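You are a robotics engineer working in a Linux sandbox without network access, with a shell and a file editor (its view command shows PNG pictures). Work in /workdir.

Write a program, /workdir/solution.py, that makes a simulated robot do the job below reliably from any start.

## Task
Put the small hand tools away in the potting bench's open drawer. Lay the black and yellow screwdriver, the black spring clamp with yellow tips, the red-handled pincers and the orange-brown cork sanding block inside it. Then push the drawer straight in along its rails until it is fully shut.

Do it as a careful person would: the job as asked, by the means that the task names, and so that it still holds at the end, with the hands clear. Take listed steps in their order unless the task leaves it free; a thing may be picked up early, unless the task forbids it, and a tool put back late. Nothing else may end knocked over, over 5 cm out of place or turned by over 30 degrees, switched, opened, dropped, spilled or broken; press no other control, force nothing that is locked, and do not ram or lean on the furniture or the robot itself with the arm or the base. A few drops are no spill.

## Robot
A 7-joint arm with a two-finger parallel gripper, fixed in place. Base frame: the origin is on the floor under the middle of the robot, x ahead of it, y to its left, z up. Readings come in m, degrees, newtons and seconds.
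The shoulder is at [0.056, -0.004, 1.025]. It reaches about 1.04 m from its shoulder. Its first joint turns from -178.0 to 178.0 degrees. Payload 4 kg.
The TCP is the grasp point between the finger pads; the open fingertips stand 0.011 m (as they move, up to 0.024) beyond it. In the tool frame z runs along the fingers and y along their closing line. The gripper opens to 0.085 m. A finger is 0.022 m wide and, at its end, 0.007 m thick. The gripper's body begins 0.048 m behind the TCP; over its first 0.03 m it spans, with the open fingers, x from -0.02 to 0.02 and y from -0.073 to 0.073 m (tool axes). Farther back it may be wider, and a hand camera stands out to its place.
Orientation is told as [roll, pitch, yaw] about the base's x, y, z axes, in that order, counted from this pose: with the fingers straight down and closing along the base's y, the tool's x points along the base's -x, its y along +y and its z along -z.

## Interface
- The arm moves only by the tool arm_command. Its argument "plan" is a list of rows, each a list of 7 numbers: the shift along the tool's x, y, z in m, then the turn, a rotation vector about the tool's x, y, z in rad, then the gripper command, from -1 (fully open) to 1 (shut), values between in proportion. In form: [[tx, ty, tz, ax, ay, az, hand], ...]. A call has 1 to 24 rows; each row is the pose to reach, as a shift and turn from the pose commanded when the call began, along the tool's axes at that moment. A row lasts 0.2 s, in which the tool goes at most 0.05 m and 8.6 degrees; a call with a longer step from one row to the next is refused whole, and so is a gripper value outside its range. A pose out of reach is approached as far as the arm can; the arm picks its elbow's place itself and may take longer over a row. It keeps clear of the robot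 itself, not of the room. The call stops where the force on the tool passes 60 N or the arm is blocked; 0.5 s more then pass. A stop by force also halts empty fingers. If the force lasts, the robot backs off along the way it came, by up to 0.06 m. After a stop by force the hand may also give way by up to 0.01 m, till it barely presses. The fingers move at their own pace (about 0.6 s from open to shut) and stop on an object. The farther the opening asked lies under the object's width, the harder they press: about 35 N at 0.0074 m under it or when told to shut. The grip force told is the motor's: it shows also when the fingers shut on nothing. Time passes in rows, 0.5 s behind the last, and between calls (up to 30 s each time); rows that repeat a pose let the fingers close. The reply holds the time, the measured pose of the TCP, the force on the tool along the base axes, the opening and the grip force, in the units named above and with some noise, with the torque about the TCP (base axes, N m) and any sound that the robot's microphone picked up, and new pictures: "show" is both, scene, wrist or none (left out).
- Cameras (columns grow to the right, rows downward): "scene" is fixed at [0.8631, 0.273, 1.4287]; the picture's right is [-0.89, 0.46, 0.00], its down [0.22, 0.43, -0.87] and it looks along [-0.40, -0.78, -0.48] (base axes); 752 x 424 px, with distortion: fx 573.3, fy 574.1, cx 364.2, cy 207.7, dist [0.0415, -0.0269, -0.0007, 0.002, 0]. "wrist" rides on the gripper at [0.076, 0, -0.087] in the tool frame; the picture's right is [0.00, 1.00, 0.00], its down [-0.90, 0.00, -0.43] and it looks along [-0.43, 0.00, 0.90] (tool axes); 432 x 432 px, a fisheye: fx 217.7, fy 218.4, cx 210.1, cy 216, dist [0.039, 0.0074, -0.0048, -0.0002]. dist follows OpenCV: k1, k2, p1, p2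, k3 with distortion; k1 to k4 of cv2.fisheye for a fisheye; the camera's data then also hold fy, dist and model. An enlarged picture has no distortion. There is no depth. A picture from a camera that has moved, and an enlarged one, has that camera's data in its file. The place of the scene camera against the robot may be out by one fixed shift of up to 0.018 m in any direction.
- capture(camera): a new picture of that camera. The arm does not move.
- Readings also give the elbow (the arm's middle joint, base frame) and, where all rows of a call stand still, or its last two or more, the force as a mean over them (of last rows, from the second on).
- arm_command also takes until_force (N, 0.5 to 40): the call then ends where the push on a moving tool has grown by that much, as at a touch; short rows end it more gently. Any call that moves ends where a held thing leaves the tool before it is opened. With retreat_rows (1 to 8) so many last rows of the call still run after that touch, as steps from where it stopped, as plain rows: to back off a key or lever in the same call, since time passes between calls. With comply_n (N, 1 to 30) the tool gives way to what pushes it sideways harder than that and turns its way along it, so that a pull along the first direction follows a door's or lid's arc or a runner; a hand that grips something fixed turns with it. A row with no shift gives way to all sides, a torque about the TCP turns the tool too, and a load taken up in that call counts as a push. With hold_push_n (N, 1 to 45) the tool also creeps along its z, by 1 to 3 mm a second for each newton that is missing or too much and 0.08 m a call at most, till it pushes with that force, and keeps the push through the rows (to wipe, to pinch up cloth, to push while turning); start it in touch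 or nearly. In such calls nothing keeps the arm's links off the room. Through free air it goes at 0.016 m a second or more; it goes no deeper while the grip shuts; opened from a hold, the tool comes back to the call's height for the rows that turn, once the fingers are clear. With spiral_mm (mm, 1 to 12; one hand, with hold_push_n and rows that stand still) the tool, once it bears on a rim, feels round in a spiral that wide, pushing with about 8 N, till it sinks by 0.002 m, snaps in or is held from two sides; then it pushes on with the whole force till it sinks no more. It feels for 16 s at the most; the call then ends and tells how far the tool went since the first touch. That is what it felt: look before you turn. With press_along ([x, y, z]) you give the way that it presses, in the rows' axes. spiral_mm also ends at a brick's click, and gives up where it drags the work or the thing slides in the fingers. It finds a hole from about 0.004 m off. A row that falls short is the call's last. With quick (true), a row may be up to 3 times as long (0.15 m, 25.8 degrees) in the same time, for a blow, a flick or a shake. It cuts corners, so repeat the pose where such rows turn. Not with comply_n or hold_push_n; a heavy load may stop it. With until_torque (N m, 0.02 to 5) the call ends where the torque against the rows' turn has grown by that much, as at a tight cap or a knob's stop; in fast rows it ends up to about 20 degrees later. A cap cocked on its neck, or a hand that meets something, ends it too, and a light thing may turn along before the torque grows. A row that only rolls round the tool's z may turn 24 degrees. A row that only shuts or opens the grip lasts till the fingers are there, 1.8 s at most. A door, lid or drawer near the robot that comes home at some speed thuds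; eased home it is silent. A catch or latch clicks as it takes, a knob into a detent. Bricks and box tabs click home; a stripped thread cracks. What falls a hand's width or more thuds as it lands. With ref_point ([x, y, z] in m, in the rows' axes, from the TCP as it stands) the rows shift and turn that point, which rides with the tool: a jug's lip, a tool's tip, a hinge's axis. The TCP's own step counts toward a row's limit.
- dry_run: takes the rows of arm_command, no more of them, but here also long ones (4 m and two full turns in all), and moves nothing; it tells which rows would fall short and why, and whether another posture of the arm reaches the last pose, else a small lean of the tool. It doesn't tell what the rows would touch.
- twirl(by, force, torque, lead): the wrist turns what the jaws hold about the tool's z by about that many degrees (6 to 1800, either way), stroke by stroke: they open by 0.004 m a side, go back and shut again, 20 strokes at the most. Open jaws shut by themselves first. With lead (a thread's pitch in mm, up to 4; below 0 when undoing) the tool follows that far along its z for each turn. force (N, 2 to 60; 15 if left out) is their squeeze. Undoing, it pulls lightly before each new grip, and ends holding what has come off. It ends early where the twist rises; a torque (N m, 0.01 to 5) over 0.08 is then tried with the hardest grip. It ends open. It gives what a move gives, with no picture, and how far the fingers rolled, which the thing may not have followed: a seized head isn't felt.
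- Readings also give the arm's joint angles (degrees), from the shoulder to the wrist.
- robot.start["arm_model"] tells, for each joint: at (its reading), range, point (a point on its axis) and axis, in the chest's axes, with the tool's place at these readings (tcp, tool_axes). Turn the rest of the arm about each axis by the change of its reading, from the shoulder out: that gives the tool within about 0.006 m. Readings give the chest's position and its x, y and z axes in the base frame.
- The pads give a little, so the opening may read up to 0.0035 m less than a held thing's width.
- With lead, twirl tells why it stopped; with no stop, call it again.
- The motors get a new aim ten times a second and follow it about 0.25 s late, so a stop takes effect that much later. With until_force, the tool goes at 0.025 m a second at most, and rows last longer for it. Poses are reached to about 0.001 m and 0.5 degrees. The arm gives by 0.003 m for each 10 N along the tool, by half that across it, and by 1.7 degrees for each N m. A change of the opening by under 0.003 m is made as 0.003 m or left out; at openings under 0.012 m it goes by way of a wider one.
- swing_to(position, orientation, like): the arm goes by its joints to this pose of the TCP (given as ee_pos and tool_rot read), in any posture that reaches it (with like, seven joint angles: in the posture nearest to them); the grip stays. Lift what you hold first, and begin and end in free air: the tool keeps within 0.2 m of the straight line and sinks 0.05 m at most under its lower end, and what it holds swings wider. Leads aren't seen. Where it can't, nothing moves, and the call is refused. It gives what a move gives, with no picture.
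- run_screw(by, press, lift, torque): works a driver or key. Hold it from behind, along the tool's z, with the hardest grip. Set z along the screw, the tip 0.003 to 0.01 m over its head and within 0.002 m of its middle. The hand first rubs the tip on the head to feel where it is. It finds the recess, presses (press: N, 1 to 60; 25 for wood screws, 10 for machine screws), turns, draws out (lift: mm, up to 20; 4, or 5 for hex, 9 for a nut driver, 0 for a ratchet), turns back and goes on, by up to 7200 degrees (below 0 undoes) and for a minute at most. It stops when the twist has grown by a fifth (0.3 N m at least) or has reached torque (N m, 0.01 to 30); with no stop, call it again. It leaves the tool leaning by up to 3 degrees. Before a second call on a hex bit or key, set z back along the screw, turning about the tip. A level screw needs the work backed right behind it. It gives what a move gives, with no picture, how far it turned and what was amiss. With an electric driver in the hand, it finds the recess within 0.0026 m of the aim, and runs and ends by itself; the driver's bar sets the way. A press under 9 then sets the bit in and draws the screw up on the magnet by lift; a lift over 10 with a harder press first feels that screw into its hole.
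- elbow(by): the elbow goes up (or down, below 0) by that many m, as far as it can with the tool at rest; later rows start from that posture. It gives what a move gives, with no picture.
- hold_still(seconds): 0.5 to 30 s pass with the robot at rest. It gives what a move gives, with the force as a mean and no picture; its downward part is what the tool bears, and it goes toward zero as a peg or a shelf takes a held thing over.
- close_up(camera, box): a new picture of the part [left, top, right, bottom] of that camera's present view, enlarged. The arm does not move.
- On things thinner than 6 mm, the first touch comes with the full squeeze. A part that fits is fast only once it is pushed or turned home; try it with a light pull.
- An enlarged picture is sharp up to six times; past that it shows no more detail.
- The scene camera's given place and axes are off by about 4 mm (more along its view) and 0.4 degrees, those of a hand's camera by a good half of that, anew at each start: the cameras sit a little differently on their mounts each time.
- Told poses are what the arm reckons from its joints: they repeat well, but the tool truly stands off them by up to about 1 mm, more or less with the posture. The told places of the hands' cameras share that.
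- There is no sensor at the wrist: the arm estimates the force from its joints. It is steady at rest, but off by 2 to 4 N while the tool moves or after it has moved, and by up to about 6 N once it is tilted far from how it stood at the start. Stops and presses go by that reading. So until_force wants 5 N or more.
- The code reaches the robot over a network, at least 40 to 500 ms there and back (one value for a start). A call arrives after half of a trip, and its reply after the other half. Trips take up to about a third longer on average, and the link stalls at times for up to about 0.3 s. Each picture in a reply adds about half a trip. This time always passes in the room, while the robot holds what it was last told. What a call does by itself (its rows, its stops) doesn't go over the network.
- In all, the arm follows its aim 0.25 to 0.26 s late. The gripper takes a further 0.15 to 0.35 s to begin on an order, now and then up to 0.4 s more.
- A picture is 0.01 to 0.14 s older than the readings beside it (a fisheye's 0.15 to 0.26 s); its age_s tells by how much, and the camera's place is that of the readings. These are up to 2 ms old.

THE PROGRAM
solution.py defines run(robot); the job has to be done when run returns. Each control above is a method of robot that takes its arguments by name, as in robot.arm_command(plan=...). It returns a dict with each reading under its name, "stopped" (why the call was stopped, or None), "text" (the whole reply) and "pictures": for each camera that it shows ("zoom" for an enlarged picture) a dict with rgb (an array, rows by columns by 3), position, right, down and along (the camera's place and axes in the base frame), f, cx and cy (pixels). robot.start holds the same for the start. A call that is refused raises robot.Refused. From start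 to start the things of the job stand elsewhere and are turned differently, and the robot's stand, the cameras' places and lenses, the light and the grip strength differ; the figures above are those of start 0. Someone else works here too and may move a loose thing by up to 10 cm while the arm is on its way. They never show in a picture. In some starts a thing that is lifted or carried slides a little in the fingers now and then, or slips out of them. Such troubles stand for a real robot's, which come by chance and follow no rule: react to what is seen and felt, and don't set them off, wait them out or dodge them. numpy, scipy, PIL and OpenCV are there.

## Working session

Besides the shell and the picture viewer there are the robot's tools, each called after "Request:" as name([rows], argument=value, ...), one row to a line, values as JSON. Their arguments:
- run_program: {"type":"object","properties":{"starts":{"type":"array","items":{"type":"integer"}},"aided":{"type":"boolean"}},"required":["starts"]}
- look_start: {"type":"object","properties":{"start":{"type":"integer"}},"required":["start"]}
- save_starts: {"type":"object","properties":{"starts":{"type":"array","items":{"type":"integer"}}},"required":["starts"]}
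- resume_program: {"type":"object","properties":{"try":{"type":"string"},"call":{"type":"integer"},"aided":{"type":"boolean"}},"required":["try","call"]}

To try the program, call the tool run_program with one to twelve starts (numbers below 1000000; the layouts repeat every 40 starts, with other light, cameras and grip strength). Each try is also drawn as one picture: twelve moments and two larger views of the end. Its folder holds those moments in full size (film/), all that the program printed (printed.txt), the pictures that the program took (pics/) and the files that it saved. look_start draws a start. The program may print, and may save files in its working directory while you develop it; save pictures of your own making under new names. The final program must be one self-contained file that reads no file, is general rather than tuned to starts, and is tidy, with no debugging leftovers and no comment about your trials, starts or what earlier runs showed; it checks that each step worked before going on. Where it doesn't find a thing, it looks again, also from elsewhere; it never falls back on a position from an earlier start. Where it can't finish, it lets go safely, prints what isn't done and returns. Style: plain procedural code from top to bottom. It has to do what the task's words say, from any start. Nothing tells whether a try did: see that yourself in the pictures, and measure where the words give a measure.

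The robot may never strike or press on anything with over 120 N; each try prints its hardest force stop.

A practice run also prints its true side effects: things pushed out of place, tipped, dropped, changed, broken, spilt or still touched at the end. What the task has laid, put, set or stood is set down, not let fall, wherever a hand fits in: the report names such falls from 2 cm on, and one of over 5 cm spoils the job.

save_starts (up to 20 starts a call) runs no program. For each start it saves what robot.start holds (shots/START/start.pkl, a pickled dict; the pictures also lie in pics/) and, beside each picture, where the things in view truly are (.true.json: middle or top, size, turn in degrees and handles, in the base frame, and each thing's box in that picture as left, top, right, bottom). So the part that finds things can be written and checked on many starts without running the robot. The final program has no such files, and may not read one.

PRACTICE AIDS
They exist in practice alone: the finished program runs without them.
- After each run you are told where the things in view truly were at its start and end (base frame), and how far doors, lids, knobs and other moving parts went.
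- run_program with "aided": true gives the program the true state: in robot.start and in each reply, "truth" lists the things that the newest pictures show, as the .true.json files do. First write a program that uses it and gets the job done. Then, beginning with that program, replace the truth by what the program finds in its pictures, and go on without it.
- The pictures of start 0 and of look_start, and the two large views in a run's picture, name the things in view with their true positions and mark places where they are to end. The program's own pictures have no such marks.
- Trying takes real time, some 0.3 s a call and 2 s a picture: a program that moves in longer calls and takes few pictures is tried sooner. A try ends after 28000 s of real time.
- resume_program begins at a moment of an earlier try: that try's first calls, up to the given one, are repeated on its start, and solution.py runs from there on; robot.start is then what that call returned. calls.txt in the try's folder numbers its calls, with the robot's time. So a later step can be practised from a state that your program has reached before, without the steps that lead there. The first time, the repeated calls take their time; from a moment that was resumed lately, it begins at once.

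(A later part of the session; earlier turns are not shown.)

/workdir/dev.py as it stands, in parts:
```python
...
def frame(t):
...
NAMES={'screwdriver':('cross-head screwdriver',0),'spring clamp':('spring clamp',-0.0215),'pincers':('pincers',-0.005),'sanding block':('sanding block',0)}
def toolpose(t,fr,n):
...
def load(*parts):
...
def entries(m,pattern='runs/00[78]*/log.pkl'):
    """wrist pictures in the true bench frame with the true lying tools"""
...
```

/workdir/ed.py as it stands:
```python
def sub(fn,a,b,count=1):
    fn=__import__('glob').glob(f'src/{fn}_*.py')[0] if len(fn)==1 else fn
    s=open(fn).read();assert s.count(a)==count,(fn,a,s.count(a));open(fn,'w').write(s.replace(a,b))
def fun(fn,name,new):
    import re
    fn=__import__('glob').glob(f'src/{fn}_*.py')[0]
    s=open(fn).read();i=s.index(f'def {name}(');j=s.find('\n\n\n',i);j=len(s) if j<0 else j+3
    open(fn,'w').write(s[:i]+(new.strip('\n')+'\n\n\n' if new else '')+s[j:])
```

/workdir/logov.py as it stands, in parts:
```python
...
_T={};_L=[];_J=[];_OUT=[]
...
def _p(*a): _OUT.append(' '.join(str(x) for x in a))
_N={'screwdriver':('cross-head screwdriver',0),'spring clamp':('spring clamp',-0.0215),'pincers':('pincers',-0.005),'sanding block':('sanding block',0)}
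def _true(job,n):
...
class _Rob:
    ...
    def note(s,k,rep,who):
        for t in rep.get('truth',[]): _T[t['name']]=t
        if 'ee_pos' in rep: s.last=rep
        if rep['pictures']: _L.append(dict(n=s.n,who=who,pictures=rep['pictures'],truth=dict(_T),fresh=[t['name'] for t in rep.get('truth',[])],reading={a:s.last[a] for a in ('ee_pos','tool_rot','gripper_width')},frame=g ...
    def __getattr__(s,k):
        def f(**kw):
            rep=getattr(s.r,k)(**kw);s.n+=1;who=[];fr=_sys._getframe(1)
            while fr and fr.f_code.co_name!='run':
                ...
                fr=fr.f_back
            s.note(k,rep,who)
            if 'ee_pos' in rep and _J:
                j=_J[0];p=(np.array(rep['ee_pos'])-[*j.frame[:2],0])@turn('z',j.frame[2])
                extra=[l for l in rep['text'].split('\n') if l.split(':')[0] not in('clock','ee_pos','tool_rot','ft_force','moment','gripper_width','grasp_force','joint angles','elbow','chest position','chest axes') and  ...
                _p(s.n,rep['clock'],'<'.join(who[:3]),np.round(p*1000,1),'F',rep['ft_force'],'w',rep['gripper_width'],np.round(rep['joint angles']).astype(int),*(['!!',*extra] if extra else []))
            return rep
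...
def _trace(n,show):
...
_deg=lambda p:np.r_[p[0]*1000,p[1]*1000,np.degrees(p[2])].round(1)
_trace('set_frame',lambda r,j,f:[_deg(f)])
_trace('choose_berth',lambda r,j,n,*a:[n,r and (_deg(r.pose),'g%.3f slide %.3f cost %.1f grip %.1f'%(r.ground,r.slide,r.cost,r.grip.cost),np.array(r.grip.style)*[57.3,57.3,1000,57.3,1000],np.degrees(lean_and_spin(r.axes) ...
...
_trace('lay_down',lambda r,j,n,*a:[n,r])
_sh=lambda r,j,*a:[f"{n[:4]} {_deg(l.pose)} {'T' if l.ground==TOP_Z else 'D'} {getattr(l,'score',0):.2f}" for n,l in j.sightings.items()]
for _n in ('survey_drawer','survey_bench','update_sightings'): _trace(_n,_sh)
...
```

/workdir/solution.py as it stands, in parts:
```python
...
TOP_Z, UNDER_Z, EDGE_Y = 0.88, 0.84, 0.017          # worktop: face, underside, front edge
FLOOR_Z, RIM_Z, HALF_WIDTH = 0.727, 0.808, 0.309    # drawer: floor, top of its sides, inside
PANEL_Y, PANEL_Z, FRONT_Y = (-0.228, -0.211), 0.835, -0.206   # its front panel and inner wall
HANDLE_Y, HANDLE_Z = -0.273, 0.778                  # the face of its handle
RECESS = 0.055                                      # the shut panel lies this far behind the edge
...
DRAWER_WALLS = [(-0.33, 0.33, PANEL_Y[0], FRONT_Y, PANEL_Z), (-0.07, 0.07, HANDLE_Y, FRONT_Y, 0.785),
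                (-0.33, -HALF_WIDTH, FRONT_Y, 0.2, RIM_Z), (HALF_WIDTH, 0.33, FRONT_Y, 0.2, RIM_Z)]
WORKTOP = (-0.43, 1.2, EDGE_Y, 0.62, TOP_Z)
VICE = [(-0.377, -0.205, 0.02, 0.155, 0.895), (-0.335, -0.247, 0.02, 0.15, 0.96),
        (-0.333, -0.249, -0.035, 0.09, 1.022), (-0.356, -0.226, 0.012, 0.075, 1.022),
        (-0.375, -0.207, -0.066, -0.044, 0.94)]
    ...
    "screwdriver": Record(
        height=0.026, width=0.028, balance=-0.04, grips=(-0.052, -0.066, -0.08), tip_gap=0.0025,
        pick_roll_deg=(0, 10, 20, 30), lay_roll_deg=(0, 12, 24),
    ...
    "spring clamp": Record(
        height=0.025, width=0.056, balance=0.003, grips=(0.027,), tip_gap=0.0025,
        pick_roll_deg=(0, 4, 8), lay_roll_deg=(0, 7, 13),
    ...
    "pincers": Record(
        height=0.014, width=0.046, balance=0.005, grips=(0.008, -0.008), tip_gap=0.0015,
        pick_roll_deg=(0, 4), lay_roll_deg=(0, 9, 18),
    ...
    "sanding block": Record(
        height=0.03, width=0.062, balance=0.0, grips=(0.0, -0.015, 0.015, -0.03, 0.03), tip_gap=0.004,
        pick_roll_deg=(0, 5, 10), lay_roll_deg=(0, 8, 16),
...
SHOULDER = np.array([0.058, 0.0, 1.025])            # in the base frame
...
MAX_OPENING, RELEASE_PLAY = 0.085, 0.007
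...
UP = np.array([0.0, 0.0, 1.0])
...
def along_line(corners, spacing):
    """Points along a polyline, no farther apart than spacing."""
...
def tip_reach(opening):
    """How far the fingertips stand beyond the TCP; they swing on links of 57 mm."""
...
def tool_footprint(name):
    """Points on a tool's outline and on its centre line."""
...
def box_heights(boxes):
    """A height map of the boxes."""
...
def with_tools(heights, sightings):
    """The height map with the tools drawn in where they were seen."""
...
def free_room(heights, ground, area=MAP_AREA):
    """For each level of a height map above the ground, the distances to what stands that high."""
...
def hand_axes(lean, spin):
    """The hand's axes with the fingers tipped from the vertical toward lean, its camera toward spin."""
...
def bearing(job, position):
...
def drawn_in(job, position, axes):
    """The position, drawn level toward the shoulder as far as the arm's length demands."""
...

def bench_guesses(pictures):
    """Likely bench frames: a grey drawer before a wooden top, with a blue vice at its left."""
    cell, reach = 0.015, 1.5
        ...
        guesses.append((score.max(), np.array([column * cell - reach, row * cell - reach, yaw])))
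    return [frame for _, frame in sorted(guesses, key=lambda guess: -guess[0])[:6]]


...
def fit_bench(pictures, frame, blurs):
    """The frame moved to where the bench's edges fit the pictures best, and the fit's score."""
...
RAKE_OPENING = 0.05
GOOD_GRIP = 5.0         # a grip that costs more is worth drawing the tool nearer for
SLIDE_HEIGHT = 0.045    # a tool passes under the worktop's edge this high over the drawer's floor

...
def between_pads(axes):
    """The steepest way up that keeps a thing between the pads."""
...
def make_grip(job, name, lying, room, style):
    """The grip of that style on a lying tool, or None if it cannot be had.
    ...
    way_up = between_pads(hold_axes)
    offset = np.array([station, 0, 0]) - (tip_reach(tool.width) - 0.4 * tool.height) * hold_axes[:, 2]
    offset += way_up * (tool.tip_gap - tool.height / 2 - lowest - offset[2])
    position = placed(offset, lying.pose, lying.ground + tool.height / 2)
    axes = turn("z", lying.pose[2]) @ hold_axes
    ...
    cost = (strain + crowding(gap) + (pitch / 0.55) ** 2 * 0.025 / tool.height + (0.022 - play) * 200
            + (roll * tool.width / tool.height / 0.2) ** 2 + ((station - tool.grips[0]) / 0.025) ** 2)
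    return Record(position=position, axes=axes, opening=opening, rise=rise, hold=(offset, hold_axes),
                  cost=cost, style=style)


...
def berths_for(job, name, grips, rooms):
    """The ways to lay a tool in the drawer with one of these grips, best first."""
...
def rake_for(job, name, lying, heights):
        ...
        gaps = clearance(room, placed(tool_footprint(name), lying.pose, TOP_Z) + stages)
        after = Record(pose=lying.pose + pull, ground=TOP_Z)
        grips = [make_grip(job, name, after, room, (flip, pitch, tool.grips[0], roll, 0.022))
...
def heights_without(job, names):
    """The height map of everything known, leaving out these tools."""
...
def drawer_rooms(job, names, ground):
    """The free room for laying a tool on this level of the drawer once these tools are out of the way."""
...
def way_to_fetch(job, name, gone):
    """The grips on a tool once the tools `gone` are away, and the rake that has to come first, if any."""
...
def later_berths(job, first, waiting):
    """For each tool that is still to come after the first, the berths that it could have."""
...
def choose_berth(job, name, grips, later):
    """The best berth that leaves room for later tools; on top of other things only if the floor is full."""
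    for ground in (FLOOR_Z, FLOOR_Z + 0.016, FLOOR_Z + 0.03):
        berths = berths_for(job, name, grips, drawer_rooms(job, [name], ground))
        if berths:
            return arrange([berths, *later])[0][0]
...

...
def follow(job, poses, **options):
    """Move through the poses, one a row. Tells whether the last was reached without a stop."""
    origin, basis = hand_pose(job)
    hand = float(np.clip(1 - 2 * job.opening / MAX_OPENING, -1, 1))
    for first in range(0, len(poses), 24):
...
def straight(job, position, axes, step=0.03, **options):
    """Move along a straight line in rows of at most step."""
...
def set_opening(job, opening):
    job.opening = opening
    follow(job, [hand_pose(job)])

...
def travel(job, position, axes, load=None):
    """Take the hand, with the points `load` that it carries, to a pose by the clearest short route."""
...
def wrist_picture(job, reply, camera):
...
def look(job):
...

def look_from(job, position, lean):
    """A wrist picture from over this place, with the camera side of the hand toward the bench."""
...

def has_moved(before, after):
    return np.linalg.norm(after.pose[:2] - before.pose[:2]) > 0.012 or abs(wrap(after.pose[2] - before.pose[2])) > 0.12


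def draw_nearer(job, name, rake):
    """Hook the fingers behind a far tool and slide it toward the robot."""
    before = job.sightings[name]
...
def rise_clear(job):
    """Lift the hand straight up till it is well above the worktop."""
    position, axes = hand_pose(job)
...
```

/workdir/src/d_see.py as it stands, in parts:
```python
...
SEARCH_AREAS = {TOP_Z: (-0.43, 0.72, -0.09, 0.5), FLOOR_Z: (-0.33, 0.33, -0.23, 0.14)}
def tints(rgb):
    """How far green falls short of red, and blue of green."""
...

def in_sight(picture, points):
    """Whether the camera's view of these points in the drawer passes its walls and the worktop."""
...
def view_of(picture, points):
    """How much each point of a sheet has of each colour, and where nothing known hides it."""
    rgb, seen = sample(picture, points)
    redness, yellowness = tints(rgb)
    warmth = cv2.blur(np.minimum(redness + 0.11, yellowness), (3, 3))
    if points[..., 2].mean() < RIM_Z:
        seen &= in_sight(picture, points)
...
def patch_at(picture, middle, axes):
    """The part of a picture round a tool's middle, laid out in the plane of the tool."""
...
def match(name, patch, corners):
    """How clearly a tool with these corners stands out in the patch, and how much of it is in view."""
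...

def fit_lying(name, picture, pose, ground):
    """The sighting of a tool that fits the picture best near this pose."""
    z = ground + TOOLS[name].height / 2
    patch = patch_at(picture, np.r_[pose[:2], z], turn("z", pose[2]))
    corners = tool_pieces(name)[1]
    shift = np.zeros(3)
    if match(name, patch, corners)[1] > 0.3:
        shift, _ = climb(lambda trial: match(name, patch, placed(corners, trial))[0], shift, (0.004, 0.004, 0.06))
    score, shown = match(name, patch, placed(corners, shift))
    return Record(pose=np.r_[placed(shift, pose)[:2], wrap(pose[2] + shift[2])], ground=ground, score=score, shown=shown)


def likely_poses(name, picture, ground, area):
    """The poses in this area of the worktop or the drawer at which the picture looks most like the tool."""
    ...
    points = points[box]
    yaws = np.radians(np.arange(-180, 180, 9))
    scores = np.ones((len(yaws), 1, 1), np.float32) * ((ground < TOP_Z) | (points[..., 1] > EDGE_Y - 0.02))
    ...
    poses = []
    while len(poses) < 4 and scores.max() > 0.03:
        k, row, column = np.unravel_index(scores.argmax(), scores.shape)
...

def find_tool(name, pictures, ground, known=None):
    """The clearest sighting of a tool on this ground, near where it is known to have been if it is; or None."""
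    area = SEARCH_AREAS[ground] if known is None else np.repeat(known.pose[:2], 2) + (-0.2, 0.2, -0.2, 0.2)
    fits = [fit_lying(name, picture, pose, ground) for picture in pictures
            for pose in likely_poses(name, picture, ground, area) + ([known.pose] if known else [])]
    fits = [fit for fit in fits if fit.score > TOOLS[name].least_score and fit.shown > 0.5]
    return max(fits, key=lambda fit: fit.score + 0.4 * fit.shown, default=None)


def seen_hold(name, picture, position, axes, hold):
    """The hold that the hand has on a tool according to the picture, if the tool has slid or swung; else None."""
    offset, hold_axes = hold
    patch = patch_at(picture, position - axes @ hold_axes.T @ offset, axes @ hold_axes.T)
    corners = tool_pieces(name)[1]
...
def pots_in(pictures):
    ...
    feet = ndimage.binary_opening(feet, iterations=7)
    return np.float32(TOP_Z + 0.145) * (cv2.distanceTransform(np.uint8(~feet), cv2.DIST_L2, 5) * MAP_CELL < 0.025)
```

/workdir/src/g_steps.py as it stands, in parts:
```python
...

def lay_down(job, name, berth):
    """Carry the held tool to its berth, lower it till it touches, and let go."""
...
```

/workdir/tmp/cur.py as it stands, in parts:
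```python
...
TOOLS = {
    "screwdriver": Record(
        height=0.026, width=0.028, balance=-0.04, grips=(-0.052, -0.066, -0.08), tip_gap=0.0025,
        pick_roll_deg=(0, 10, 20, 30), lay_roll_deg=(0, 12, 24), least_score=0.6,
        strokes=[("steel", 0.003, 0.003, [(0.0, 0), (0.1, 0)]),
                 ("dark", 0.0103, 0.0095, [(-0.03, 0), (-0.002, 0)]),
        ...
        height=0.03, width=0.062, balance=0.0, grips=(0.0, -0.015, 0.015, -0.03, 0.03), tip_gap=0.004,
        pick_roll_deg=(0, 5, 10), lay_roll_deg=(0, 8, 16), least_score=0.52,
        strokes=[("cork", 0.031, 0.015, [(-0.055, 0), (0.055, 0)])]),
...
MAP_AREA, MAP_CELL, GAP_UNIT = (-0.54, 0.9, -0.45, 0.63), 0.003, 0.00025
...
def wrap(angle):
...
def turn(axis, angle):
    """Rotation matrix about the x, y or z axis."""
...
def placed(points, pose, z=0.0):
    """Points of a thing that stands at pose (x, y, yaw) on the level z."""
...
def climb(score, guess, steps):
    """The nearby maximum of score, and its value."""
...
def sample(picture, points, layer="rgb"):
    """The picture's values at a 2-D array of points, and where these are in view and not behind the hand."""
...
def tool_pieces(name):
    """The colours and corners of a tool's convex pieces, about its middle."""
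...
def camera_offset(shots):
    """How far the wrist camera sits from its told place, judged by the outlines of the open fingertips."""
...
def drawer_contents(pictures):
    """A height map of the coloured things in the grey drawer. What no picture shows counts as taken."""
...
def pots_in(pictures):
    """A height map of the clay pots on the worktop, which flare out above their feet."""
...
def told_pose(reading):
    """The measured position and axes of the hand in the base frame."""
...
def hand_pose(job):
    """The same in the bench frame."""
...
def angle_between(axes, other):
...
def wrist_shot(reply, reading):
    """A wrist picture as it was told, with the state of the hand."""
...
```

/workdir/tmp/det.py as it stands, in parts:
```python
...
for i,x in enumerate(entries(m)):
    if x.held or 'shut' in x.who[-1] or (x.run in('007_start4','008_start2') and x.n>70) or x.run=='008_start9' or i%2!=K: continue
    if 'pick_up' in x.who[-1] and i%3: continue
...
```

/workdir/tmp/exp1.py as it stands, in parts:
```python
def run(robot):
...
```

View /workdir/tmp/s.png

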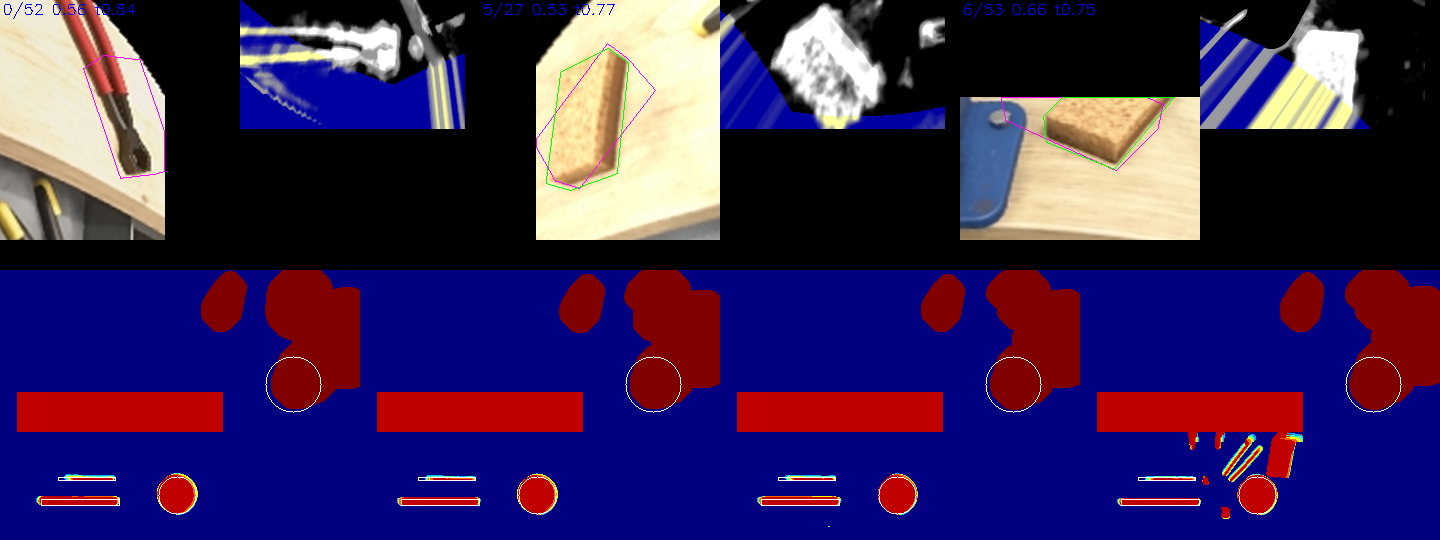

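```bash
cd /workdir && python3 - <<'E'
from ed import *
sub('d','* MAP_CELL < 0.025)','* MAP_CELL < 0.031)')
sub('a','lay_roll_deg=(0, 8, 16), least_score=0.52,','lay_roll_deg=(0, 8, 16), least_score=0.57, symmetry=2,')
for v in ('0.6','0.38','0.52'): sub('a',f'least_score={v},\n',f'least_score={v}, symmetry=1,\n')
sub('d','np.arange(-180, 180, 9)','np.arange(0, 360 / TOOLS[name].symmetry, 9)')
sub('d','len(poses) < 4','len(poses) < 5')
sub('d','''    rgb, seen = sample(picture, points)
    redness, yellowness = tints(rgb)
    warmth''','''    rgb, seen = sample(picture, points)
    seen &= steepness(picture, points) > 0.37
    redness, yellowness = tints(rgb)
    warmth''')
sub('d','def in_sight(','''def steepness(picture, points):
    """The sine of the angle at which the camera looks down on the points."""
    rays = picture["position"] - points
    return rays[..., 2] / np.linalg.norm(rays, axis=-1)


def in_sight(''')
fun('d','fit_lying','''
def fit_lying(name, picture, pose, ground):
    """The sighting of a tool that fits the picture best near this pose."""
    middle = np.r_[pose[:2], ground + TOOLS[name].height / 2]
    patch = patch_at(picture, middle, turn("z", pose[2]))
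    corners = tool_pieces(name)[1]
    shift = np.zeros(3)
    if match(name, patch, corners)[1] > 0.3:
        shift, _ = climb(lambda trial: match(name, patch, placed(corners, trial))[0], shift, (0.004, 0.004, 0.06))
    score, shown = match(name, patch, placed(corners, shift))
    return Record(pose=np.r_[placed(shift, pose)[:2], pose[2] + shift[2]], ground=ground, score=score,
                  shown=shown, quality=score + 0.4 * (shown + steepness(picture, middle)))
''')
fun('d','find_tool','''
def find_tool(name, pictures, ground, known=None):
    """The clearest sighting of a tool on this ground, or None. With a known sighting, look near that."""
    tool = TOOLS[name]
    area = np.repeat(known.pose[:2], 2) + (-0.2, 0.2, -0.2, 0.2) if known else SEARCH_AREAS[ground]
    fits = [fit_lying(name, picture, pose, ground) for picture in pictures
            for pose in likely_poses(name, picture, ground, area) + ([known.pose] if known else [])]
    best = max((fit for fit in fits if fit.score > tool.least_score and fit.shown > 0.5),
               key=lambda fit: fit.quality, default=None)
    if best and known:
        best.pose[2] = known.pose[2] + wrap((best.pose[2] - known.pose[2]) * tool.symmetry) / tool.symmetry
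    return best
''')
E
cat > tmp/hold.py <<'E'
from dev import *
import time
np.set_printoptions(precision=1,suppress=True,linewidth=200)
m=load('abcdf');src=open('src/d_see.py').read();i=src.index('def seen_hold');exec(src[i:src.index('\n\n\n',i)].replace('#DBG','globals()["DBG"]=(slip,best,score(np.zeros(3)))'),m.__dict__)
X=[x for x in entries(m) if x.run!='008_start9'];rng=np.random.default_rng(1);out=[]
for i,x in enumerate(X):
    if x.who==['look'] and x.held and 'lay_down' in X[i+1].who[-1]:
        n=x.held;t=x.e['truth'];pose=toolpose(t,x.fr,n);mid=np.r_[pose[:2],t[NAMES[n][0]]['centre'][2]];A=m.turn('z',pose[2])
        pos,ax=m.hand_pose(x.job);hold=((pos-mid)@A,A.T@ax);o=[n[:5],x.run[-1]]
        for y in X[i:i+2]:
            pos,ax=m.hand_pose(y.job);r=m.seen_hold(n,y.pic,pos,ax,hold);s,b,z=m.DBG;o+=[s*(1000,1000,57.3),'%.2f/%.2f'%(z,b),'ALARM' if r else '']
        Rr=m.turn('y',rng.choice([-1,1])*0.15);h2=(Rr@(hold[0]-hold[0]*[1,0,0])+hold[0]*[1,0,0]+[rng.choice([-1,1])*0.01,0,0],Rr@hold[1])
        r=m.seen_hold(n,y.pic,pos,ax,h2)
        o+=['|',(r[0]-hold[0])[::2]*1000,'%.1f'%np.degrees(m.angle_between(r[1],hold[1]))] if r else ['| MISSED %.2f %.2f'%m.DBG[1:]]
        out.append(' '.join(map(str,o)))
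print('\n'.join(sorted(out)))
E
time python3 - < tmp/hold.py
```

```text
pince 0 [-6.7  3.5 -7.1] 0.72/0.73  [-1.   3.1 -2.3] 0.75/0.76  | MISSED 0.75 0.66
pince 1 [ 3.7 -7.5 -1.9] 0.70/0.73  [  9.5   2.2 -33.8] 0.37/0.41  | MISSED 0.41 0.32
pince 3 [ 3.5 -8.4 -4.4] 0.70/0.74  [ 3.5 -8.4 -4.4] 0.60/0.66  | [-2.3  7.2] 3.3
pince 5 [ 6.5 -3.8  1. ] 0.52/0.58  [ 6.5 -3.9  1. ] 0.45/0.54  | [-7.9 11.8] 1.3
pince 6 [ 1.5  1.1 -0.5] 0.74/0.75  [2.5 0.  1.3] 0.69/0.72  | [-3.2  1.1] 1.7
pince 7 [1.9 1.2 1.1] 0.67/0.68  [ 1.1  2.2 -0.5] 0.75/0.76  | [ 0.3 -4.3] 2.4
pince 8 [-0.5  4.4 -7.7] 0.71/0.81  [ 1.9  1.  -6.1] 0.65/0.71  | [-4.4  1.8] 2.2
sandi 0 [ 1.1 -1.8 -0.4] 0.84/0.85  [ 1.6 -2.  -1.1] 0.83/0.84  | [-0.8  1. ] 1.2
sandi 1 [ 0.4 -4.2 -4.1] 0.83/0.84  [ 1.5 -6.1 -5. ] 0.80/0.82  | [2.3 7.1] 7.1
sandi 3 [ 2.8 -1.7 -1. ] 0.84/0.85  [ 2.6 -7.  -5.9] 0.81/0.83  | [-1.   5.2] 3.7
sandi 5 [-0.5 -5.2 11.4] 0.80/0.81  [-2.3 -7.7 13.5] 0.78/0.80  | [-1.1 13.4] 14.5
sandi 6 [ 1.   4.7 32.5] 0.71/0.76  [ 4.3  2.2 22. ] 0.71/0.75  | [  0.7 -11.8] 43.4
sandi 7 [ 0.4 -5.3 -5.5] 0.78/0.80  [-0.7 -5.2 -5.4] 0.77/0.78  | MISSED 0.78 0.72
sandi 8 [-2.3 -1.3 -5.6] 0.79/0.80  [-2.6 -1.4 -6.8] 0.74/0.76  | [5.1 2.2] 7.4
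screw 0 [ 0.  -0.5  0.4] 0.74/0.76  [-2.4 -1.9 -1. ] 0.58/0.62  | [3.1 3.7] 2.5
screw 1 [-5.1 -1.9 -4.5] 0.48/0.57  [-5.3  2.  -2.9] 0.45/0.55  | MISSED 0.55 0.47
screw 2 [ 0.2 -3.4 -0.7] 0.60/0.66  [-18.7   3.3  32.8] 0.34/0.44  | [1.  9.3] 32.1
screw 3 [ 0.7 -0.1  0.8] 0.73/0.75  [ 0.5 -0.5  1.3] 0.65/0.66  | [ 0.7 -0.1] 1.4
screw 4 [ 0.2 -0.  -0.4] 0.63/0.63  [ 0.6  0.3 -4.7] 0.61/0.62  | [-2.1 -3.7] 5.0
screw 5 [ 0.9  0.3 -2. ] 0.72/0.74  [ 1.  -1.1 -0.5] 0.47/0.51  | [-10.1   0.8] 26.4
screw 6 [-3.3  0.   0.4] 0.61/0.65  [-0.4 -5.6  7.7] 0.42/0.51  | [3.1 2.3] 1.5
screw 7 [-0.1 -2.3 -9.5] 0.67/0.73  [-0.2  2.9 -4.9] 0.61/0.65  | [1.4 2.7] 1.3
screw 8 [-3.4  0.5 -6. ] 0.48/0.54  [-1.   4.3 -5.3] 0.48/0.57  | [ 8.6 -0.9] 7.5
sprin 0 [-1.4 -7.5 -5.4] 0.57/0.61  [-0.3 -4.8 -5.2] 0.47/0.55  | [2.4 5.2] 7.3
sprin 1 [-0.7  1.1 -1.5] 0.66/0.66  [-2.1  4.3 -4.5] 0.55/0.56  | [1.5 1.1] 0.2
sprin 2 [  0.4   0.7 -11.3] 0.63/0.69  [  0.9   2.2 -11.6] 0.52/0.60  | [1.8 4.5] 10.1
sprin 3 [-1.1 -0.5 -9.7] 0.57/0.62  [-1.   3.1 -4.7] 0.54/0.57  | [ 1.5 -2. ] 1.3
sprin 4 [-1.   0.9 -2.7] 0.64/0.66  [-3.3  3.8 -7.1] 0.48/0.52  | [ 4.1 -0.8] 4.1
sprin 5 [ -0.2   2.8 -18.8] 0.51/0.62 ALARM [  0.4   3.2 -15.7] 0.42/0.53 ALARM | [ 5.3 -0.7] 20.8
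sprin 6 [-1.9  0.7 -3.5] 0.54/0.58  [  0.    0.3 -10.4] 0.39/0.52 ALARM | [-1.9 -3.4] 9.7
sprin 7 [-0.2  2.2 -1.9] 0.70/0.71  [-0.5  4.3 -3.4] 0.52/0.54  | [ 1.  -4.2] 3.5
sprin 8 [ 1.1  1.1 -1.3] 0.70/0.71  [-1.8  4.3 -4.1] 0.50/0.52  | [ 1.9 -3.2] 2.8
real	0m32.680s
user	0m31.676s
sys	0m1.185s
```

```bash
cd /workdir && python3 - <<'E'
from ed import *
# grips: rear edge of the pads
sub('a','grips=(-0.052, -0.066, -0.08)','grips=(-0.064, -0.078, -0.091)')
sub('a','grips=(0.027,)','grips=(0.015,)')
sub('a','balance=0.005, grips=(0.008, -0.008), tip_gap=0.0015','balance=-0.005, grips=(-0.007,), tip_gap=0.0005')
sub('a','grips=(0.0, -0.015, 0.015, -0.03, 0.03)','grips=(-0.012, -0.027, 0.003, -0.042, 0.018)')
sub('e','''    offset = np.array([station, 0, 0]) - (tip_reach(tool.width) - 0.4 * tool.height) * hold_axes[:, 2]
    offset += way_up * (tool.tip_gap - tool.height / 2 - lowest - offset[2])
''','''    offset = way_up * (tool.tip_gap - tool.height / 2 - lowest)
    pad = (PAD_OUTLINE + tip_reach(tool.width) * UP) @ hold_axes.T + offset
    offset[0] += station - (pad[:, 0] + 300 * pad[:, 2] ** 2).min()
''')
sub('e','''SLIDE_HEIGHT = 0.045 ''','''PAD_OUTLINE = along_line([(-0.011, 0, -0.037), (-0.011, 0, 0), (0.011, 0, 0), (0.011, 0, -0.037)], 0.001)
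SLIDE_HEIGHT = 0.045 ''')
sub('e','''((station - tool.grips[0]) / 0.025) ** 2)''','''((station - tool.grips[0]) / 0.025) ** 2
            + 1.5 * job.failures.count((name, flip, pitch)))''')
sub('e','after = Record(pose=lying.pose + pull, ground=TOP_Z)','after = Record(pose=lying.pose + pull, ground=TOP_Z, quality=0.0)')
sub('c','def bench_guesses(pictures):\n    """Likely bench frames:','def guess_bench(pictures):\n    """The likeliest bench frame:')
sub('c','return [frame for _, frame in sorted(guesses, key=lambda guess: -guess[0])[:6]]','return max(guesses, key=lambda guess: guess[0])[1]')
sub('d','''    best = max((fit for fit in fits if fit.score > tool.least_score and fit.shown > 0.5),
               key=lambda fit: fit.quality, default=None)
    if best and known:
        best.pose[2] = known.pose[2] + wrap((best.pose[2] - known.pose[2]) * tool.symmetry) / tool.symmetry
    return best
''','''    for fit in fits if known else ():
        fit.pose[2] = known.pose[2] + wrap((fit.pose[2] - known.pose[2]) * tool.symmetry) / tool.symmetry
    clear = [fit for fit in fits if fit.score > tool.least_score and fit.shown > 0.5]
    expected = [fit for fit in fits if fit.score > 0.8 * tool.least_score and fit.shown > 0.3
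                and known and not has_moved(known, fit)]
    return max(clear + expected, key=lambda fit: fit.quality, default=None)
''')
sub('d','def find_tool(','''def has_moved(before, after):
    return np.linalg.norm(after.pose[:2] - before.pose[:2]) > 0.012 or abs(wrap(after.pose[2] - before.pose[2])) > 0.12


def find_tool(''')
fun('f','follow','''
def aimed_pose(job):
    """The pose from which the next rows count: the last one commanded, if the hand has got there."""
    position, axes = hand_pose(job)
    if job.aim and np.linalg.norm(job.aim[0] - position) < 0.003 and angle_between(job.aim[1], axes) < 0.02:
        return job.aim
    return position, axes


def follow(job, poses, **options):
    """Move through the poses, one a row. Tells whether the last was reached without a stop."""
    origin, basis = aimed_pose(job)
    hand = float(np.clip(1 - 2 * job.opening / MAX_OPENING, -1, 1))
    for first in range(0, len(poses), 24):
        part = poses[first:first + 24]
        plan = [[*map(float, (position - origin) @ basis),
                 *map(float, Rotation.from_matrix(basis.T @ axes).as_rotvec()), hand] for position, axes in part]
        job.reading = job.robot.arm_command(plan=plan, **options)
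        job.aim = origin, basis = part[-1]
        position, axes = hand_pose(job)
        if job.reading["stopped"] or np.linalg.norm(position - origin) > 0.012 or angle_between(axes, basis) > 0.06:
            job.aim = None
            return False
    return True
''')
sub('f','''    origin, basis = hand_pose(job)
    swing =''','''    origin, basis = aimed_pose(job)
    swing =''')
sub('f','follow(job, [hand_pose(job)])','follow(job, [aimed_pose(job)])')
fun('f','look_from','''
def viewing_axes(job, position, lean):
    """The hand's axes for looking down from here, with its camera side toward the bench."""
    heading = np.pi / 2 + wrap(bearing(job, position) - np.pi / 2) / 2
    return hand_axes(turn("z", heading)[:2, 0] * lean, heading)


def look_from(job, places, lean):
    """A wrist picture from each of these places, the nearest first."""
    job.opening = MAX_OPENING
    here = hand_pose(job)[0]
    pictures = []
    for position in sorted(np.array(places), key=lambda place: np.linalg.norm(place - here)):
        travel(job, position, viewing_axes(job, position, lean))
        pictures.append(look(job))
    return pictures


def swing_to(job, position, axes):
    """Go to a pose high in the free air in the arm's plainest posture, or else in the one it has."""
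    target = placed(position, job.frame)
    angles = Rotation.from_matrix(turn("z", job.frame[2]) @ axes @ turn("y", np.pi)).as_euler("xyz", degrees=True)
    first_joint = np.degrees(wrap(bearing(job, position) + job.frame[2]))
    try:
        job.reading = job.robot.swing_to(position=target.tolist(), orientation=angles.tolist(),
                                         like=[float(first_joint), 10, 0, 85, 0, 65, 0])
        job.aim = None
    except job.robot.Refused:
        travel(job, position, axes)
''')
E
cat > src/g_steps.py <<'E'
# ---------------------------------------------------------------- surveys

OVERLOOK = np.array([0.05, -0.15, 1.14])
DRAWER_VIEWS = [(0.2, -0.13, 1.06), (-0.12, -0.21, 1.06)]
BENCH_VIEWS = [(-0.07, 0.03, 1.1), (0.32, 0.0, 1.1)]
OTHER_VIEWS = [(0.05, -0.16, 1.02), (0.13, 0.08, 1.08), (-0.2, 0.12, 1.12), (0.45, -0.03, 1.1)]


def set_frame(job, frame):
    job.frame, job.aim = frame, None
    job.shoulder = (SHOULDER - [frame[0], frame[1], 0]) @ turn("z", frame[2])


def refine_frame(job, shots):
    """Fit the camera's place and the bench frame to these shots. Tells whether the bench is really there."""
    job.camera_offset = camera_offset(shots)
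    change, score = fit_bench([wrist_picture(job, shot) for shot in shots], np.zeros(3))
    set_frame(job, job.frame + turn("z", job.frame[2]) @ change)
    return score > 0.33


def find_bench(job):
    """Find the bench with its open drawer, looking round if need be. Tells whether it was found."""
    start = job.robot.start
    shots = [wrist_shot(start, start)]
    for headings in ((), (), (-1.0, 0.0, 1.0), (2.0, -2.0)):
        set_frame(job, np.zeros(3))
        for heading in headings:
            outward = turn("z", heading)[:, 0]
            swing_to(job, SHOULDER + 0.4 * outward + 0.2 * UP, hand_axes(0.7 * outward[:2], heading))
            shots.append(look(job)["shot"])
        set_frame(job, guess_bench([start["pictures"]["scene"], *(wrist_picture(job, shot) for shot in shots)]))
        swing_to(job, OVERLOOK, viewing_axes(job, OVERLOOK, 0.35))
        shots.append(look(job)["shot"])
        if refine_frame(job, shots[-1:]):
            return True
    return False


def map_drawer(job, pictures):
    """Note what lies in the drawer besides the tools."""
    stowed = with_tools(np.zeros_like(job.drawer), {name: job.sightings[name] for name in stowed_tools(job)})
    by_a_tool = ndimage.binary_dilation(stowed > 0, iterations=5)
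    job.drawer = np.maximum(box_heights(DRAWER_WALLS), np.where(by_a_tool, job.drawer, drawer_contents(pictures)))


def stowed_tools(job):
    return [name for name, lying in job.sightings.items() if lying.ground < TOP_Z]


def follow_tools(job, pictures, ground, wanted=None):
    """Find the tools known on this ground again. The wanted one is forgotten if it is no longer about."""
    for name, known in list(job.sightings.items()):
        found = known.ground == ground and find_tool(name, pictures, ground, known)
        if found and (name == wanted or found.quality > known.quality
                      or has_moved(known, found) and found.quality > known.quality - 0.15):
            job.sightings[name] = found
        elif name == wanted:
            del job.sightings[name]


def find_missing(job, pictures):
    """Search these pictures for the tools whose place is not known, then new ones from more and more places."""
    for places in ([], BENCH_VIEWS, DRAWER_VIEWS, OTHER_VIEWS):
        missing = [name for name in TOOLS if name not in job.sightings]
        if missing and places:
            pictures = look_from(job, places, 0.35 if places is DRAWER_VIEWS else 0.55)
        for name in missing:
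            finds = list(filter(None, (find_tool(name, pictures, ground) for ground in (TOP_Z, FLOOR_Z))))
            if finds:
                job.sightings[name] = max(finds, key=lambda found: found.quality)


def survey(job):
    """Take stock of the drawer and the worktop."""
    shots = [picture["shot"] for picture in look_from(job, DRAWER_VIEWS, 0.35) + look_from(job, BENCH_VIEWS, 0.55)]
    refine_frame(job, shots)
    pictures = [wrist_picture(job, shot) for shot in shots]
    job.bench = np.maximum(job.bench, pots_in(pictures))
    map_drawer(job, pictures[:2])
    for name in TOOLS:
        if found := find_tool(name, pictures, TOP_Z):
            job.sightings[name] = found


# ---------------------------------------------------------------- handling the tools

def rise_clear(job):
    """Lift the hand straight up till it is well above the worktop."""
    position, axes = hand_pose(job)
    if position[2] < TOP_Z + 0.08:
        straight(job, drawn_in(job, np.r_[position[:2], TOP_Z + 0.09], axes), axes)


def draw_nearer(job, name, rake):
    """Hook the fingers behind a far tool and slide it toward the robot."""
    before = job.sightings[name]
    job.opening = MAX_OPENING
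    if not travel(job, rake.position + 0.08 * UP - 0.06 * rake.axes[:, 2], rake.axes):
        return
    follow_tools(job, [look(job)], TOP_Z, name)
    if name not in job.sightings or has_moved(before, job.sightings[name]):
        return
    position = rake.position + (job.sightings[name].pose - before.pose) * [1, 1, 0]
    job.opening = RAKE_OPENING
    if straight(job, position + 0.045 * UP, rake.axes) and straight(job, position, rake.axes, 0.005, until_force=8):
        straight(job, position + rake.pull * (1 + 0.018 / np.linalg.norm(rake.pull)), rake.axes, 0.01, until_force=12)
        job.sightings[name] = rake.after
    straight(job, drawn_in(job, hand_pose(job)[0] + 0.06 * UP, rake.axes), rake.axes)
    job.opening = MAX_OPENING
    travel(job, hand_pose(job)[0] - 0.07 * rake.axes[:, 2], rake.axes)
    follow_tools(job, [look(job)], TOP_Z, name)


def is_holding(job):
    if job.reading["stopped"]:
        job.reading = job.robot.hold_still(seconds=1)
    return job.opening == 0 and job.reading["gripper_width"] > 0.003


def reach_round(job, name, grip):
    """Lower the open fingers round a tool, checking its place on the way. Gives the grip so reached, or None."""
    before = job.sightings[name]
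    job.opening = MAX_OPENING
    if not travel(job, grip.position + 0.07 * UP - 0.04 * grip.axes[:, 2], grip.axes):
        return None
    for height in (TOOLS[name].height + 0.015, 0.0):
        follow_tools(job, [look(job)], before.ground, name)
        lying = job.sightings.get(name)
        if not lying or has_moved(before, lying):
            return None
        grip = make_grip(job, name, lying, free_room(heights_without(job, [name]), lying.ground), grip.style)
        if not grip:
            return None
        job.opening = grip.opening
        goal = drawn_in(job, grip.position + grip.rise + between_pads(grip.axes) * height, grip.axes)
        straight(job, goal, grip.axes, 0.005, until_force=9)
        if np.linalg.norm(hand_pose(job)[0] - goal) > 0.004:
            straight(job, drawn_in(job, goal + 0.04 * between_pads(grip.axes), grip.axes), grip.axes, 0.015)
            return None
    return grip


def pick_up(job, name, grip):
    """Grip a tool and lift it off its ground. Gives the grip, or None."""
    grip = reach_round(job, name, grip)
    if not grip:
        return None
    if grip.rise[2] > 0.001:
        set_opening(job, TOOLS[name].width + 0.004)
        straight(job, grip.position + 0.2 * grip.rise, grip.axes)
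    set_opening(job, 0)
    if abs(job.reading["gripper_width"] - TOOLS[name].width) > 0.008:
        set_opening(job, grip.opening)
    way_up = UP if job.opening == 0 else between_pads(grip.axes)
    straight(job, drawn_in(job, grip.position + 0.055 * way_up, grip.axes), grip.axes, 0.012)
    return grip if is_holding(job) else None


def let_go(job, name):
    """Open the fingers a little and draw them up off the tool."""
    set_opening(job, max(job.reading["gripper_width"], TOOLS[name].width - 0.003) + RELEASE_PLAY)
    position, axes = aimed_pose(job)
    straight(job, drawn_in(job, position + between_pads(axes) * TOOLS[name].height, axes), axes, 0.01)


def load_points(name, grip):
    """Points on the underside of a held tool, in the hand's frame."""
    return (tool_footprint(name) - TOOLS[name].height / 2 * UP - grip.hold[0]) @ grip.hold[1]


def lay_down(job, name, berth):
    """Carry the held tool to its berth, lower it till it touches, and let go. Tells whether that worked."""
    entry = berth.position + [0, -berth.slide, SLIDE_HEIGHT]
    if not travel(job, entry + (TOP_Z - berth.ground) * UP, berth.axes, load_points(name, berth.grip)):
        return False
    #LOOK
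    if (is_holding(job) and straight(job, entry, berth.axes, 0.015, until_force=12)
            and straight(job, berth.position + SLIDE_HEIGHT * UP, berth.axes, 0.015, until_force=12)):
        #LOOK
        straight(job, berth.position + (FLOOR_Z - berth.ground - 0.002) * UP, berth.axes, 0.003, until_force=8)
        if hand_pose(job)[0][2] < berth.position[2] + 0.012:
            let_go(job, name)
            return True
    if hand_pose(job)[0][2] < entry[2] + 0.01:
        straight(job, np.r_[hand_pose(job)[0][:2], entry[2]], berth.axes, 0.015, until_force=15)
        straight(job, entry, berth.axes, 0.015, until_force=15)
    return False


def put_back(job, name, grip):
    """Set the held tool down where it was picked up."""
    travel(job, grip.position + 0.055 * UP, grip.axes, load_points(name, grip))
    straight(job, grip.position, grip.axes, 0.004, until_force=8)
    let_go(job, name)


def stow(job, name, berth, later):
    """Take one tool into the drawer and look at the outcome."""
    grip = pick_up(job, name, berth.grip)
    if not grip:
        job.failures.append((name, *berth.grip.style[:2]))
        return
    del job.sightings[name]
    #LOOK
    for _ in range(3):
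        if lay_down(job, name, berth):
            job.sightings[name] = Record(pose=berth.pose, ground=FLOOR_Z, quality=0.0)
        rise_clear(job)
        job.refused_berths.append(berth)
        berth = is_holding(job) and choose_berth(job, name, [grip], later)
        if not berth:
            break
    job.refused_berths.clear()
    if is_holding(job):
        put_back(job, name, grip)
        rise_clear(job)
    pictures = look_from(job, DRAWER_VIEWS, 0.35)
    follow_tools(job, pictures, FLOOR_Z)
    if name not in job.sightings:
        find_missing(job, pictures + look_from(job, BENCH_VIEWS, 0.55))
    map_drawer(job, pictures)


def stow_next(job, waiting):
    """Work on the first of the waiting tools that can be had. Gives its name, or None."""
    for name in filter(job.sightings.get, waiting):
        grips, rake = way_to_fetch(job, name, [])
        if rake:
            draw_nearer(job, name, rake)
            return name
        later = later_berths(job, name, waiting) if grips else []
        berth = grips and choose_berth(job, name, grips, later)
        if berth:
            stow(job, name, berth, later)
            return name
    return None


def stow_tools(job):
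    """Put the tools into the drawer in their order; one that keeps failing waits for the others."""
    attempts = []
    while len(stowed_tools(job)) < len(TOOLS) and len(attempts) < 24 and attempts.count(None) < 3:
        if abs(job.reading["joint angles"][2]) > 35:
            travel(job, OVERLOOK, viewing_axes(job, OVERLOOK, 0.35))
            swing_to(job, OVERLOOK, viewing_axes(job, OVERLOOK, 0.35))
        find_missing(job, [])
        waiting = [name for name in TOOLS if name not in stowed_tools(job)]
        attempts.append(stow_next(job, sorted(waiting, key=lambda name: attempts.count(name) // 5)))
        rise_clear(job)
        if attempts[-1] is None:
            job.sightings = {name: job.sightings[name] for name in stowed_tools(job)}


# ---------------------------------------------------------------- shutting the drawer

def pushing_pose(travelled, lean):
    """The hand's pose with its fingertips against the handle of a drawer pushed in that far."""
    axes = hand_axes((0, lean), np.pi / 2)
    touch = np.array([0, HANDLE_Y + 0.005 + travelled, HANDLE_Z]) - 0.005 * axes[:, 0]
    return touch - axes @ [0.011, 0, tip_reach(0.02) - 0.012], axes


def shut_drawer(job):
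    """Push the drawer in by its handle, tipping the hand to pass under the worktop. Tells whether it is home."""
    stroke = EDGE_Y + RECESS - PANEL_Y[0]
    position, axes = pushing_pose(-0.03, 0.1)
    job.opening = 0.02
    if (travel(job, position + 0.17 * UP, axes) and straight(job, position, axes, until_force=12)
            and straight(job, *pushing_pose(0.1, 0.1), 0.01, until_force=25)
            and straight(job, *pushing_pose(stroke - 0.06, 0.68), 0.01, until_force=25)):
        straight(job, *pushing_pose(stroke + 0.015, 0.68), 0.004, until_force=14)
    position, axes = hand_pose(job)
    straight(job, position - [0, 0.1 if position[1] > -0.1 else 0.02, 0], axes)
    rise_clear(job)
    return position[1] > pushing_pose(stroke - 0.006, 0.68)[0][1]


def do_job(job):
    """Do the whole job. Gives what is not done, or None."""
    if not find_bench(job):
        return "the bench with its open drawer was not found, so nothing was put away"
    survey(job)
    stow_tools(job)
    left_out = [name for name in TOOLS if name not in stowed_tools(job)]
    if left_out:
        return f"the drawer is still open and lacks the {', the '.join(left_out)}"
    return None if shut_drawer(job) else "the tools are in the drawer, but it is not fully shut"


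def run(robot):
    job = Record(robot=robot, reading=robot.start, opening=MAX_OPENING, camera_offset=np.zeros(3),
                 drawer=box_heights(DRAWER_WALLS), bench=box_heights([WORKTOP, *VICE]),
                 sightings={}, failures=[], refused_berths=[])
    undone = do_job(job)
    print(f"Not done: {undone}." if undone else "The four tools are in the drawer and it is shut.")


E
python3 - <<'E'
from ed import *
sub('e','''        berths = berths_for(job, name, grips, drawer_rooms(job, [name], ground))
        if berths:''','''        berths = [berth for berth in berths_for(job, name, grips, drawer_rooms(job, [name], ground))
                  if all(np.linalg.norm(berth.position - other.position) > 0.025 for other in job.refused_berths)]
        if berths:''')
s=open('logov.py').read()
i=s.index('_sh=lambda');j=s.index('#EXTRA')
s=s[:i]+'''def _err(j,n,l):
    if _N[n][0] not in _T: return ''
    p,z,t=_true(j,n);d=l.pose-p;k=TOOLS[n].symmetry
    return 'err%s%s'%(_deg(np.r_[(d@turn('z',p[2]))[:2],wrap(d[2]*k)/k]),'' if abs(z-l.ground-TOOLS[n].height/2)<0.004 else ' Z%.3f tilt%d'%(z,t))
def _sh(r,j,*a):
    w=a[2] if len(a)>2 else None
    return [f"[{n[:4]} {_deg(l.pose)} {'T' if l.ground==TOP_Z else 'D'} {getattr(l,'score',0):.2f}/{getattr(l,'shown',0):.2f} {_err(j,n,l)}]" for n,l in j.sightings.items() if w in (None,n) and (len(a)<2 or l.ground==a[1])] or ['LOST']
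for _n in ('survey','follow_tools'): _trace(_n,_sh)
_trace('find_missing',lambda r,j,p:p and _sh(r,j))
def _fe(j):
    i=_T.get('left potting bench drawer inside')
    return i and _deg(j.frame-np.array([*i['top'][:2],np.radians(i['yaw'])]))
_trace('refine_frame',lambda r,j,s:[r,'err',_fe(j),'cam',j.camera_offset*1000])
_trace('fit_bench',lambda r,*a:[_deg(r[0]),round(r[1],2)])
_trace('shut_drawer',lambda r,j:[r,pushing_pose(0.3,0.68)[0]])
def _held(job,name):
    job.robot.capture(camera='wrist')
    if _N[name][0] in _T:
        t=_T[_N[name][0]];p,a=told_pose(job.reading);_p('   # held',name,((np.array(t['centre'])-p)@a*1000).round(),'tilt',t['tilt'])
'''+s[j:]
s=s.replace("'w',rep['gripper_width'],","'w',rep['gripper_width'],rep['grasp_force'],").replace("'chest axes') and","'chest axes','mean force') and").replace("_trace('set_frame',lambda r,j,f:[_deg(f)])","_trace('set_frame',lambda r,j,f:None)")
open('logov.py','w').write(s)
E
cat > mk.sh <<'E'
cat src/*.py logov.py | sed 's/#LOOK/_held(job, name)/' > solution.py && python3 -c "import ast;ast.parse(open('solution.py').read())"
E
sh mk.sh
```

```text
(no output)
```

Request:
run_program(starts=[9,2], aided=true)

```text
start 9: the program ran to its end; ended at 308 s after 101 calls; force stops 0; side effects: pincers tipped; pincers was dropped, not set down; picture: runs/011_start9/film.png
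truly, at the start (base frame, m): cross-head screwdriver middle [0.593, 0.473, 0.893], turned 48.0 degrees; left potting bench drawer inside top [0.412, 0.524, 0.727], turned -45.0 degrees; spring clamp middle [0.438, 0.636, 0.892], turned -26.0 degrees; pincers middle [0.565, 0.562, 0.887], turned -131.0 degrees; sanding block middle [0.501, 0.739, 0.895], turned -84.0 degrees; left potting bench drawer middle [0.344, 0.455, 0.759], slid to 0.3 (shut 0.0, open 0.385)
truly, at the end (base frame, m): left potting bench drawer middle [0.556, 0.667, 0.759], slid to -0.0 (shut 0.0, open 0.385); vice screw bar middle [0.168, 0.691, 0.926], turned to 0.0 degrees (shut 0.0, open 200.0); vice jaw middle [0.221, 0.744, 0.95], slid to 0.0 (shut 0.0, open 0.08)
truly, parts that move: left potting bench drawer slides from 0 (shut) to 385 (open) mm: 300 at the start, -0 to 300.1 on the way, -0 at the end; vice screw bar turns from 0 (shut) to 200 (open) degrees: 0 at the start, 0 to 0 on the way, 0 at the end; vice jaw slides from 0 (shut) to 80 (open) mm: 0 at the start, 0 to 0 on the way, 0 at the end; pincers handle turns from 0 (shut) to 35 (open) degrees: 0 at the start, 0 to 1.2 on the way, 0.2 at the end
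The four tools are in the drawer and it is shut.

start 2: the program ran to its end; ended at 303 s after 102 calls; force stops 0; side effects: none; picture: runs/011_start2/film.png
truly, at the start (base frame, m): cross-head screwdriver middle [0.593, 0.552, 0.893], turned 4.0 degrees; left potting bench drawer inside top [0.412, 0.453, 0.727], turned -45.0 degrees; spring clamp middle [0.628, 0.418, 0.892], turned 51.0 degrees; pincers middle [0.692, 0.284, 0.887], turned -146.0 degrees; sanding block middle [0.489, 0.786, 0.895], turned -146.0 degrees; left potting bench drawer middle [0.344, 0.385, 0.759], slid to 0.3 (shut 0.0, open 0.385); vice screw bar middle [0.168, 0.621, 0.926], turned to 0.0 degrees (shut 0.0, open 200.0); vice jaw middle [0.221, 0.674, 0.95], slid to 0.0 (shut 0.0, open 0.08); folding rule middle [0.237, 0.448, 0.744], turned -45.0 degrees
truly, at the end (base frame, m): left potting bench drawer middle [0.556, 0.597, 0.759], slid to 0.0 (shut 0.0, open 0.385); vice screw bar middle [0.168, 0.621, 0.926], turned to 0.0 degrees (shut 0.0, open 200.0); vice jaw middle [0.221, 0.674, 0.95], slid to 0.0 (shut 0.0, open 0.08)
truly, parts that move: left potting bench drawer slides from 0 (shut) to 385 (open) mm: 300 at the start, -0 to 300 on the way, 0 at the end; vice screw bar turns from 0 (shut) to 200 (open) degrees: 0 at the start, 0 to 0 on the way, 0 at the end; vice jaw slides from 0 (shut) to 80 (open) mm: 0 at the start, 0 to 0 on the way, 0 at the end; pincers handle turns from 0 (shut) to 35 (open) degrees: 0 at the start, 0 to 0 on the way, 0 at the end; right potting bench drawer slides from 0 (shut) to 385 (open) mm: 0 at the start, 0 to 0 on the way, 0 at the end
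The four tools are in the drawer and it is shut.
```

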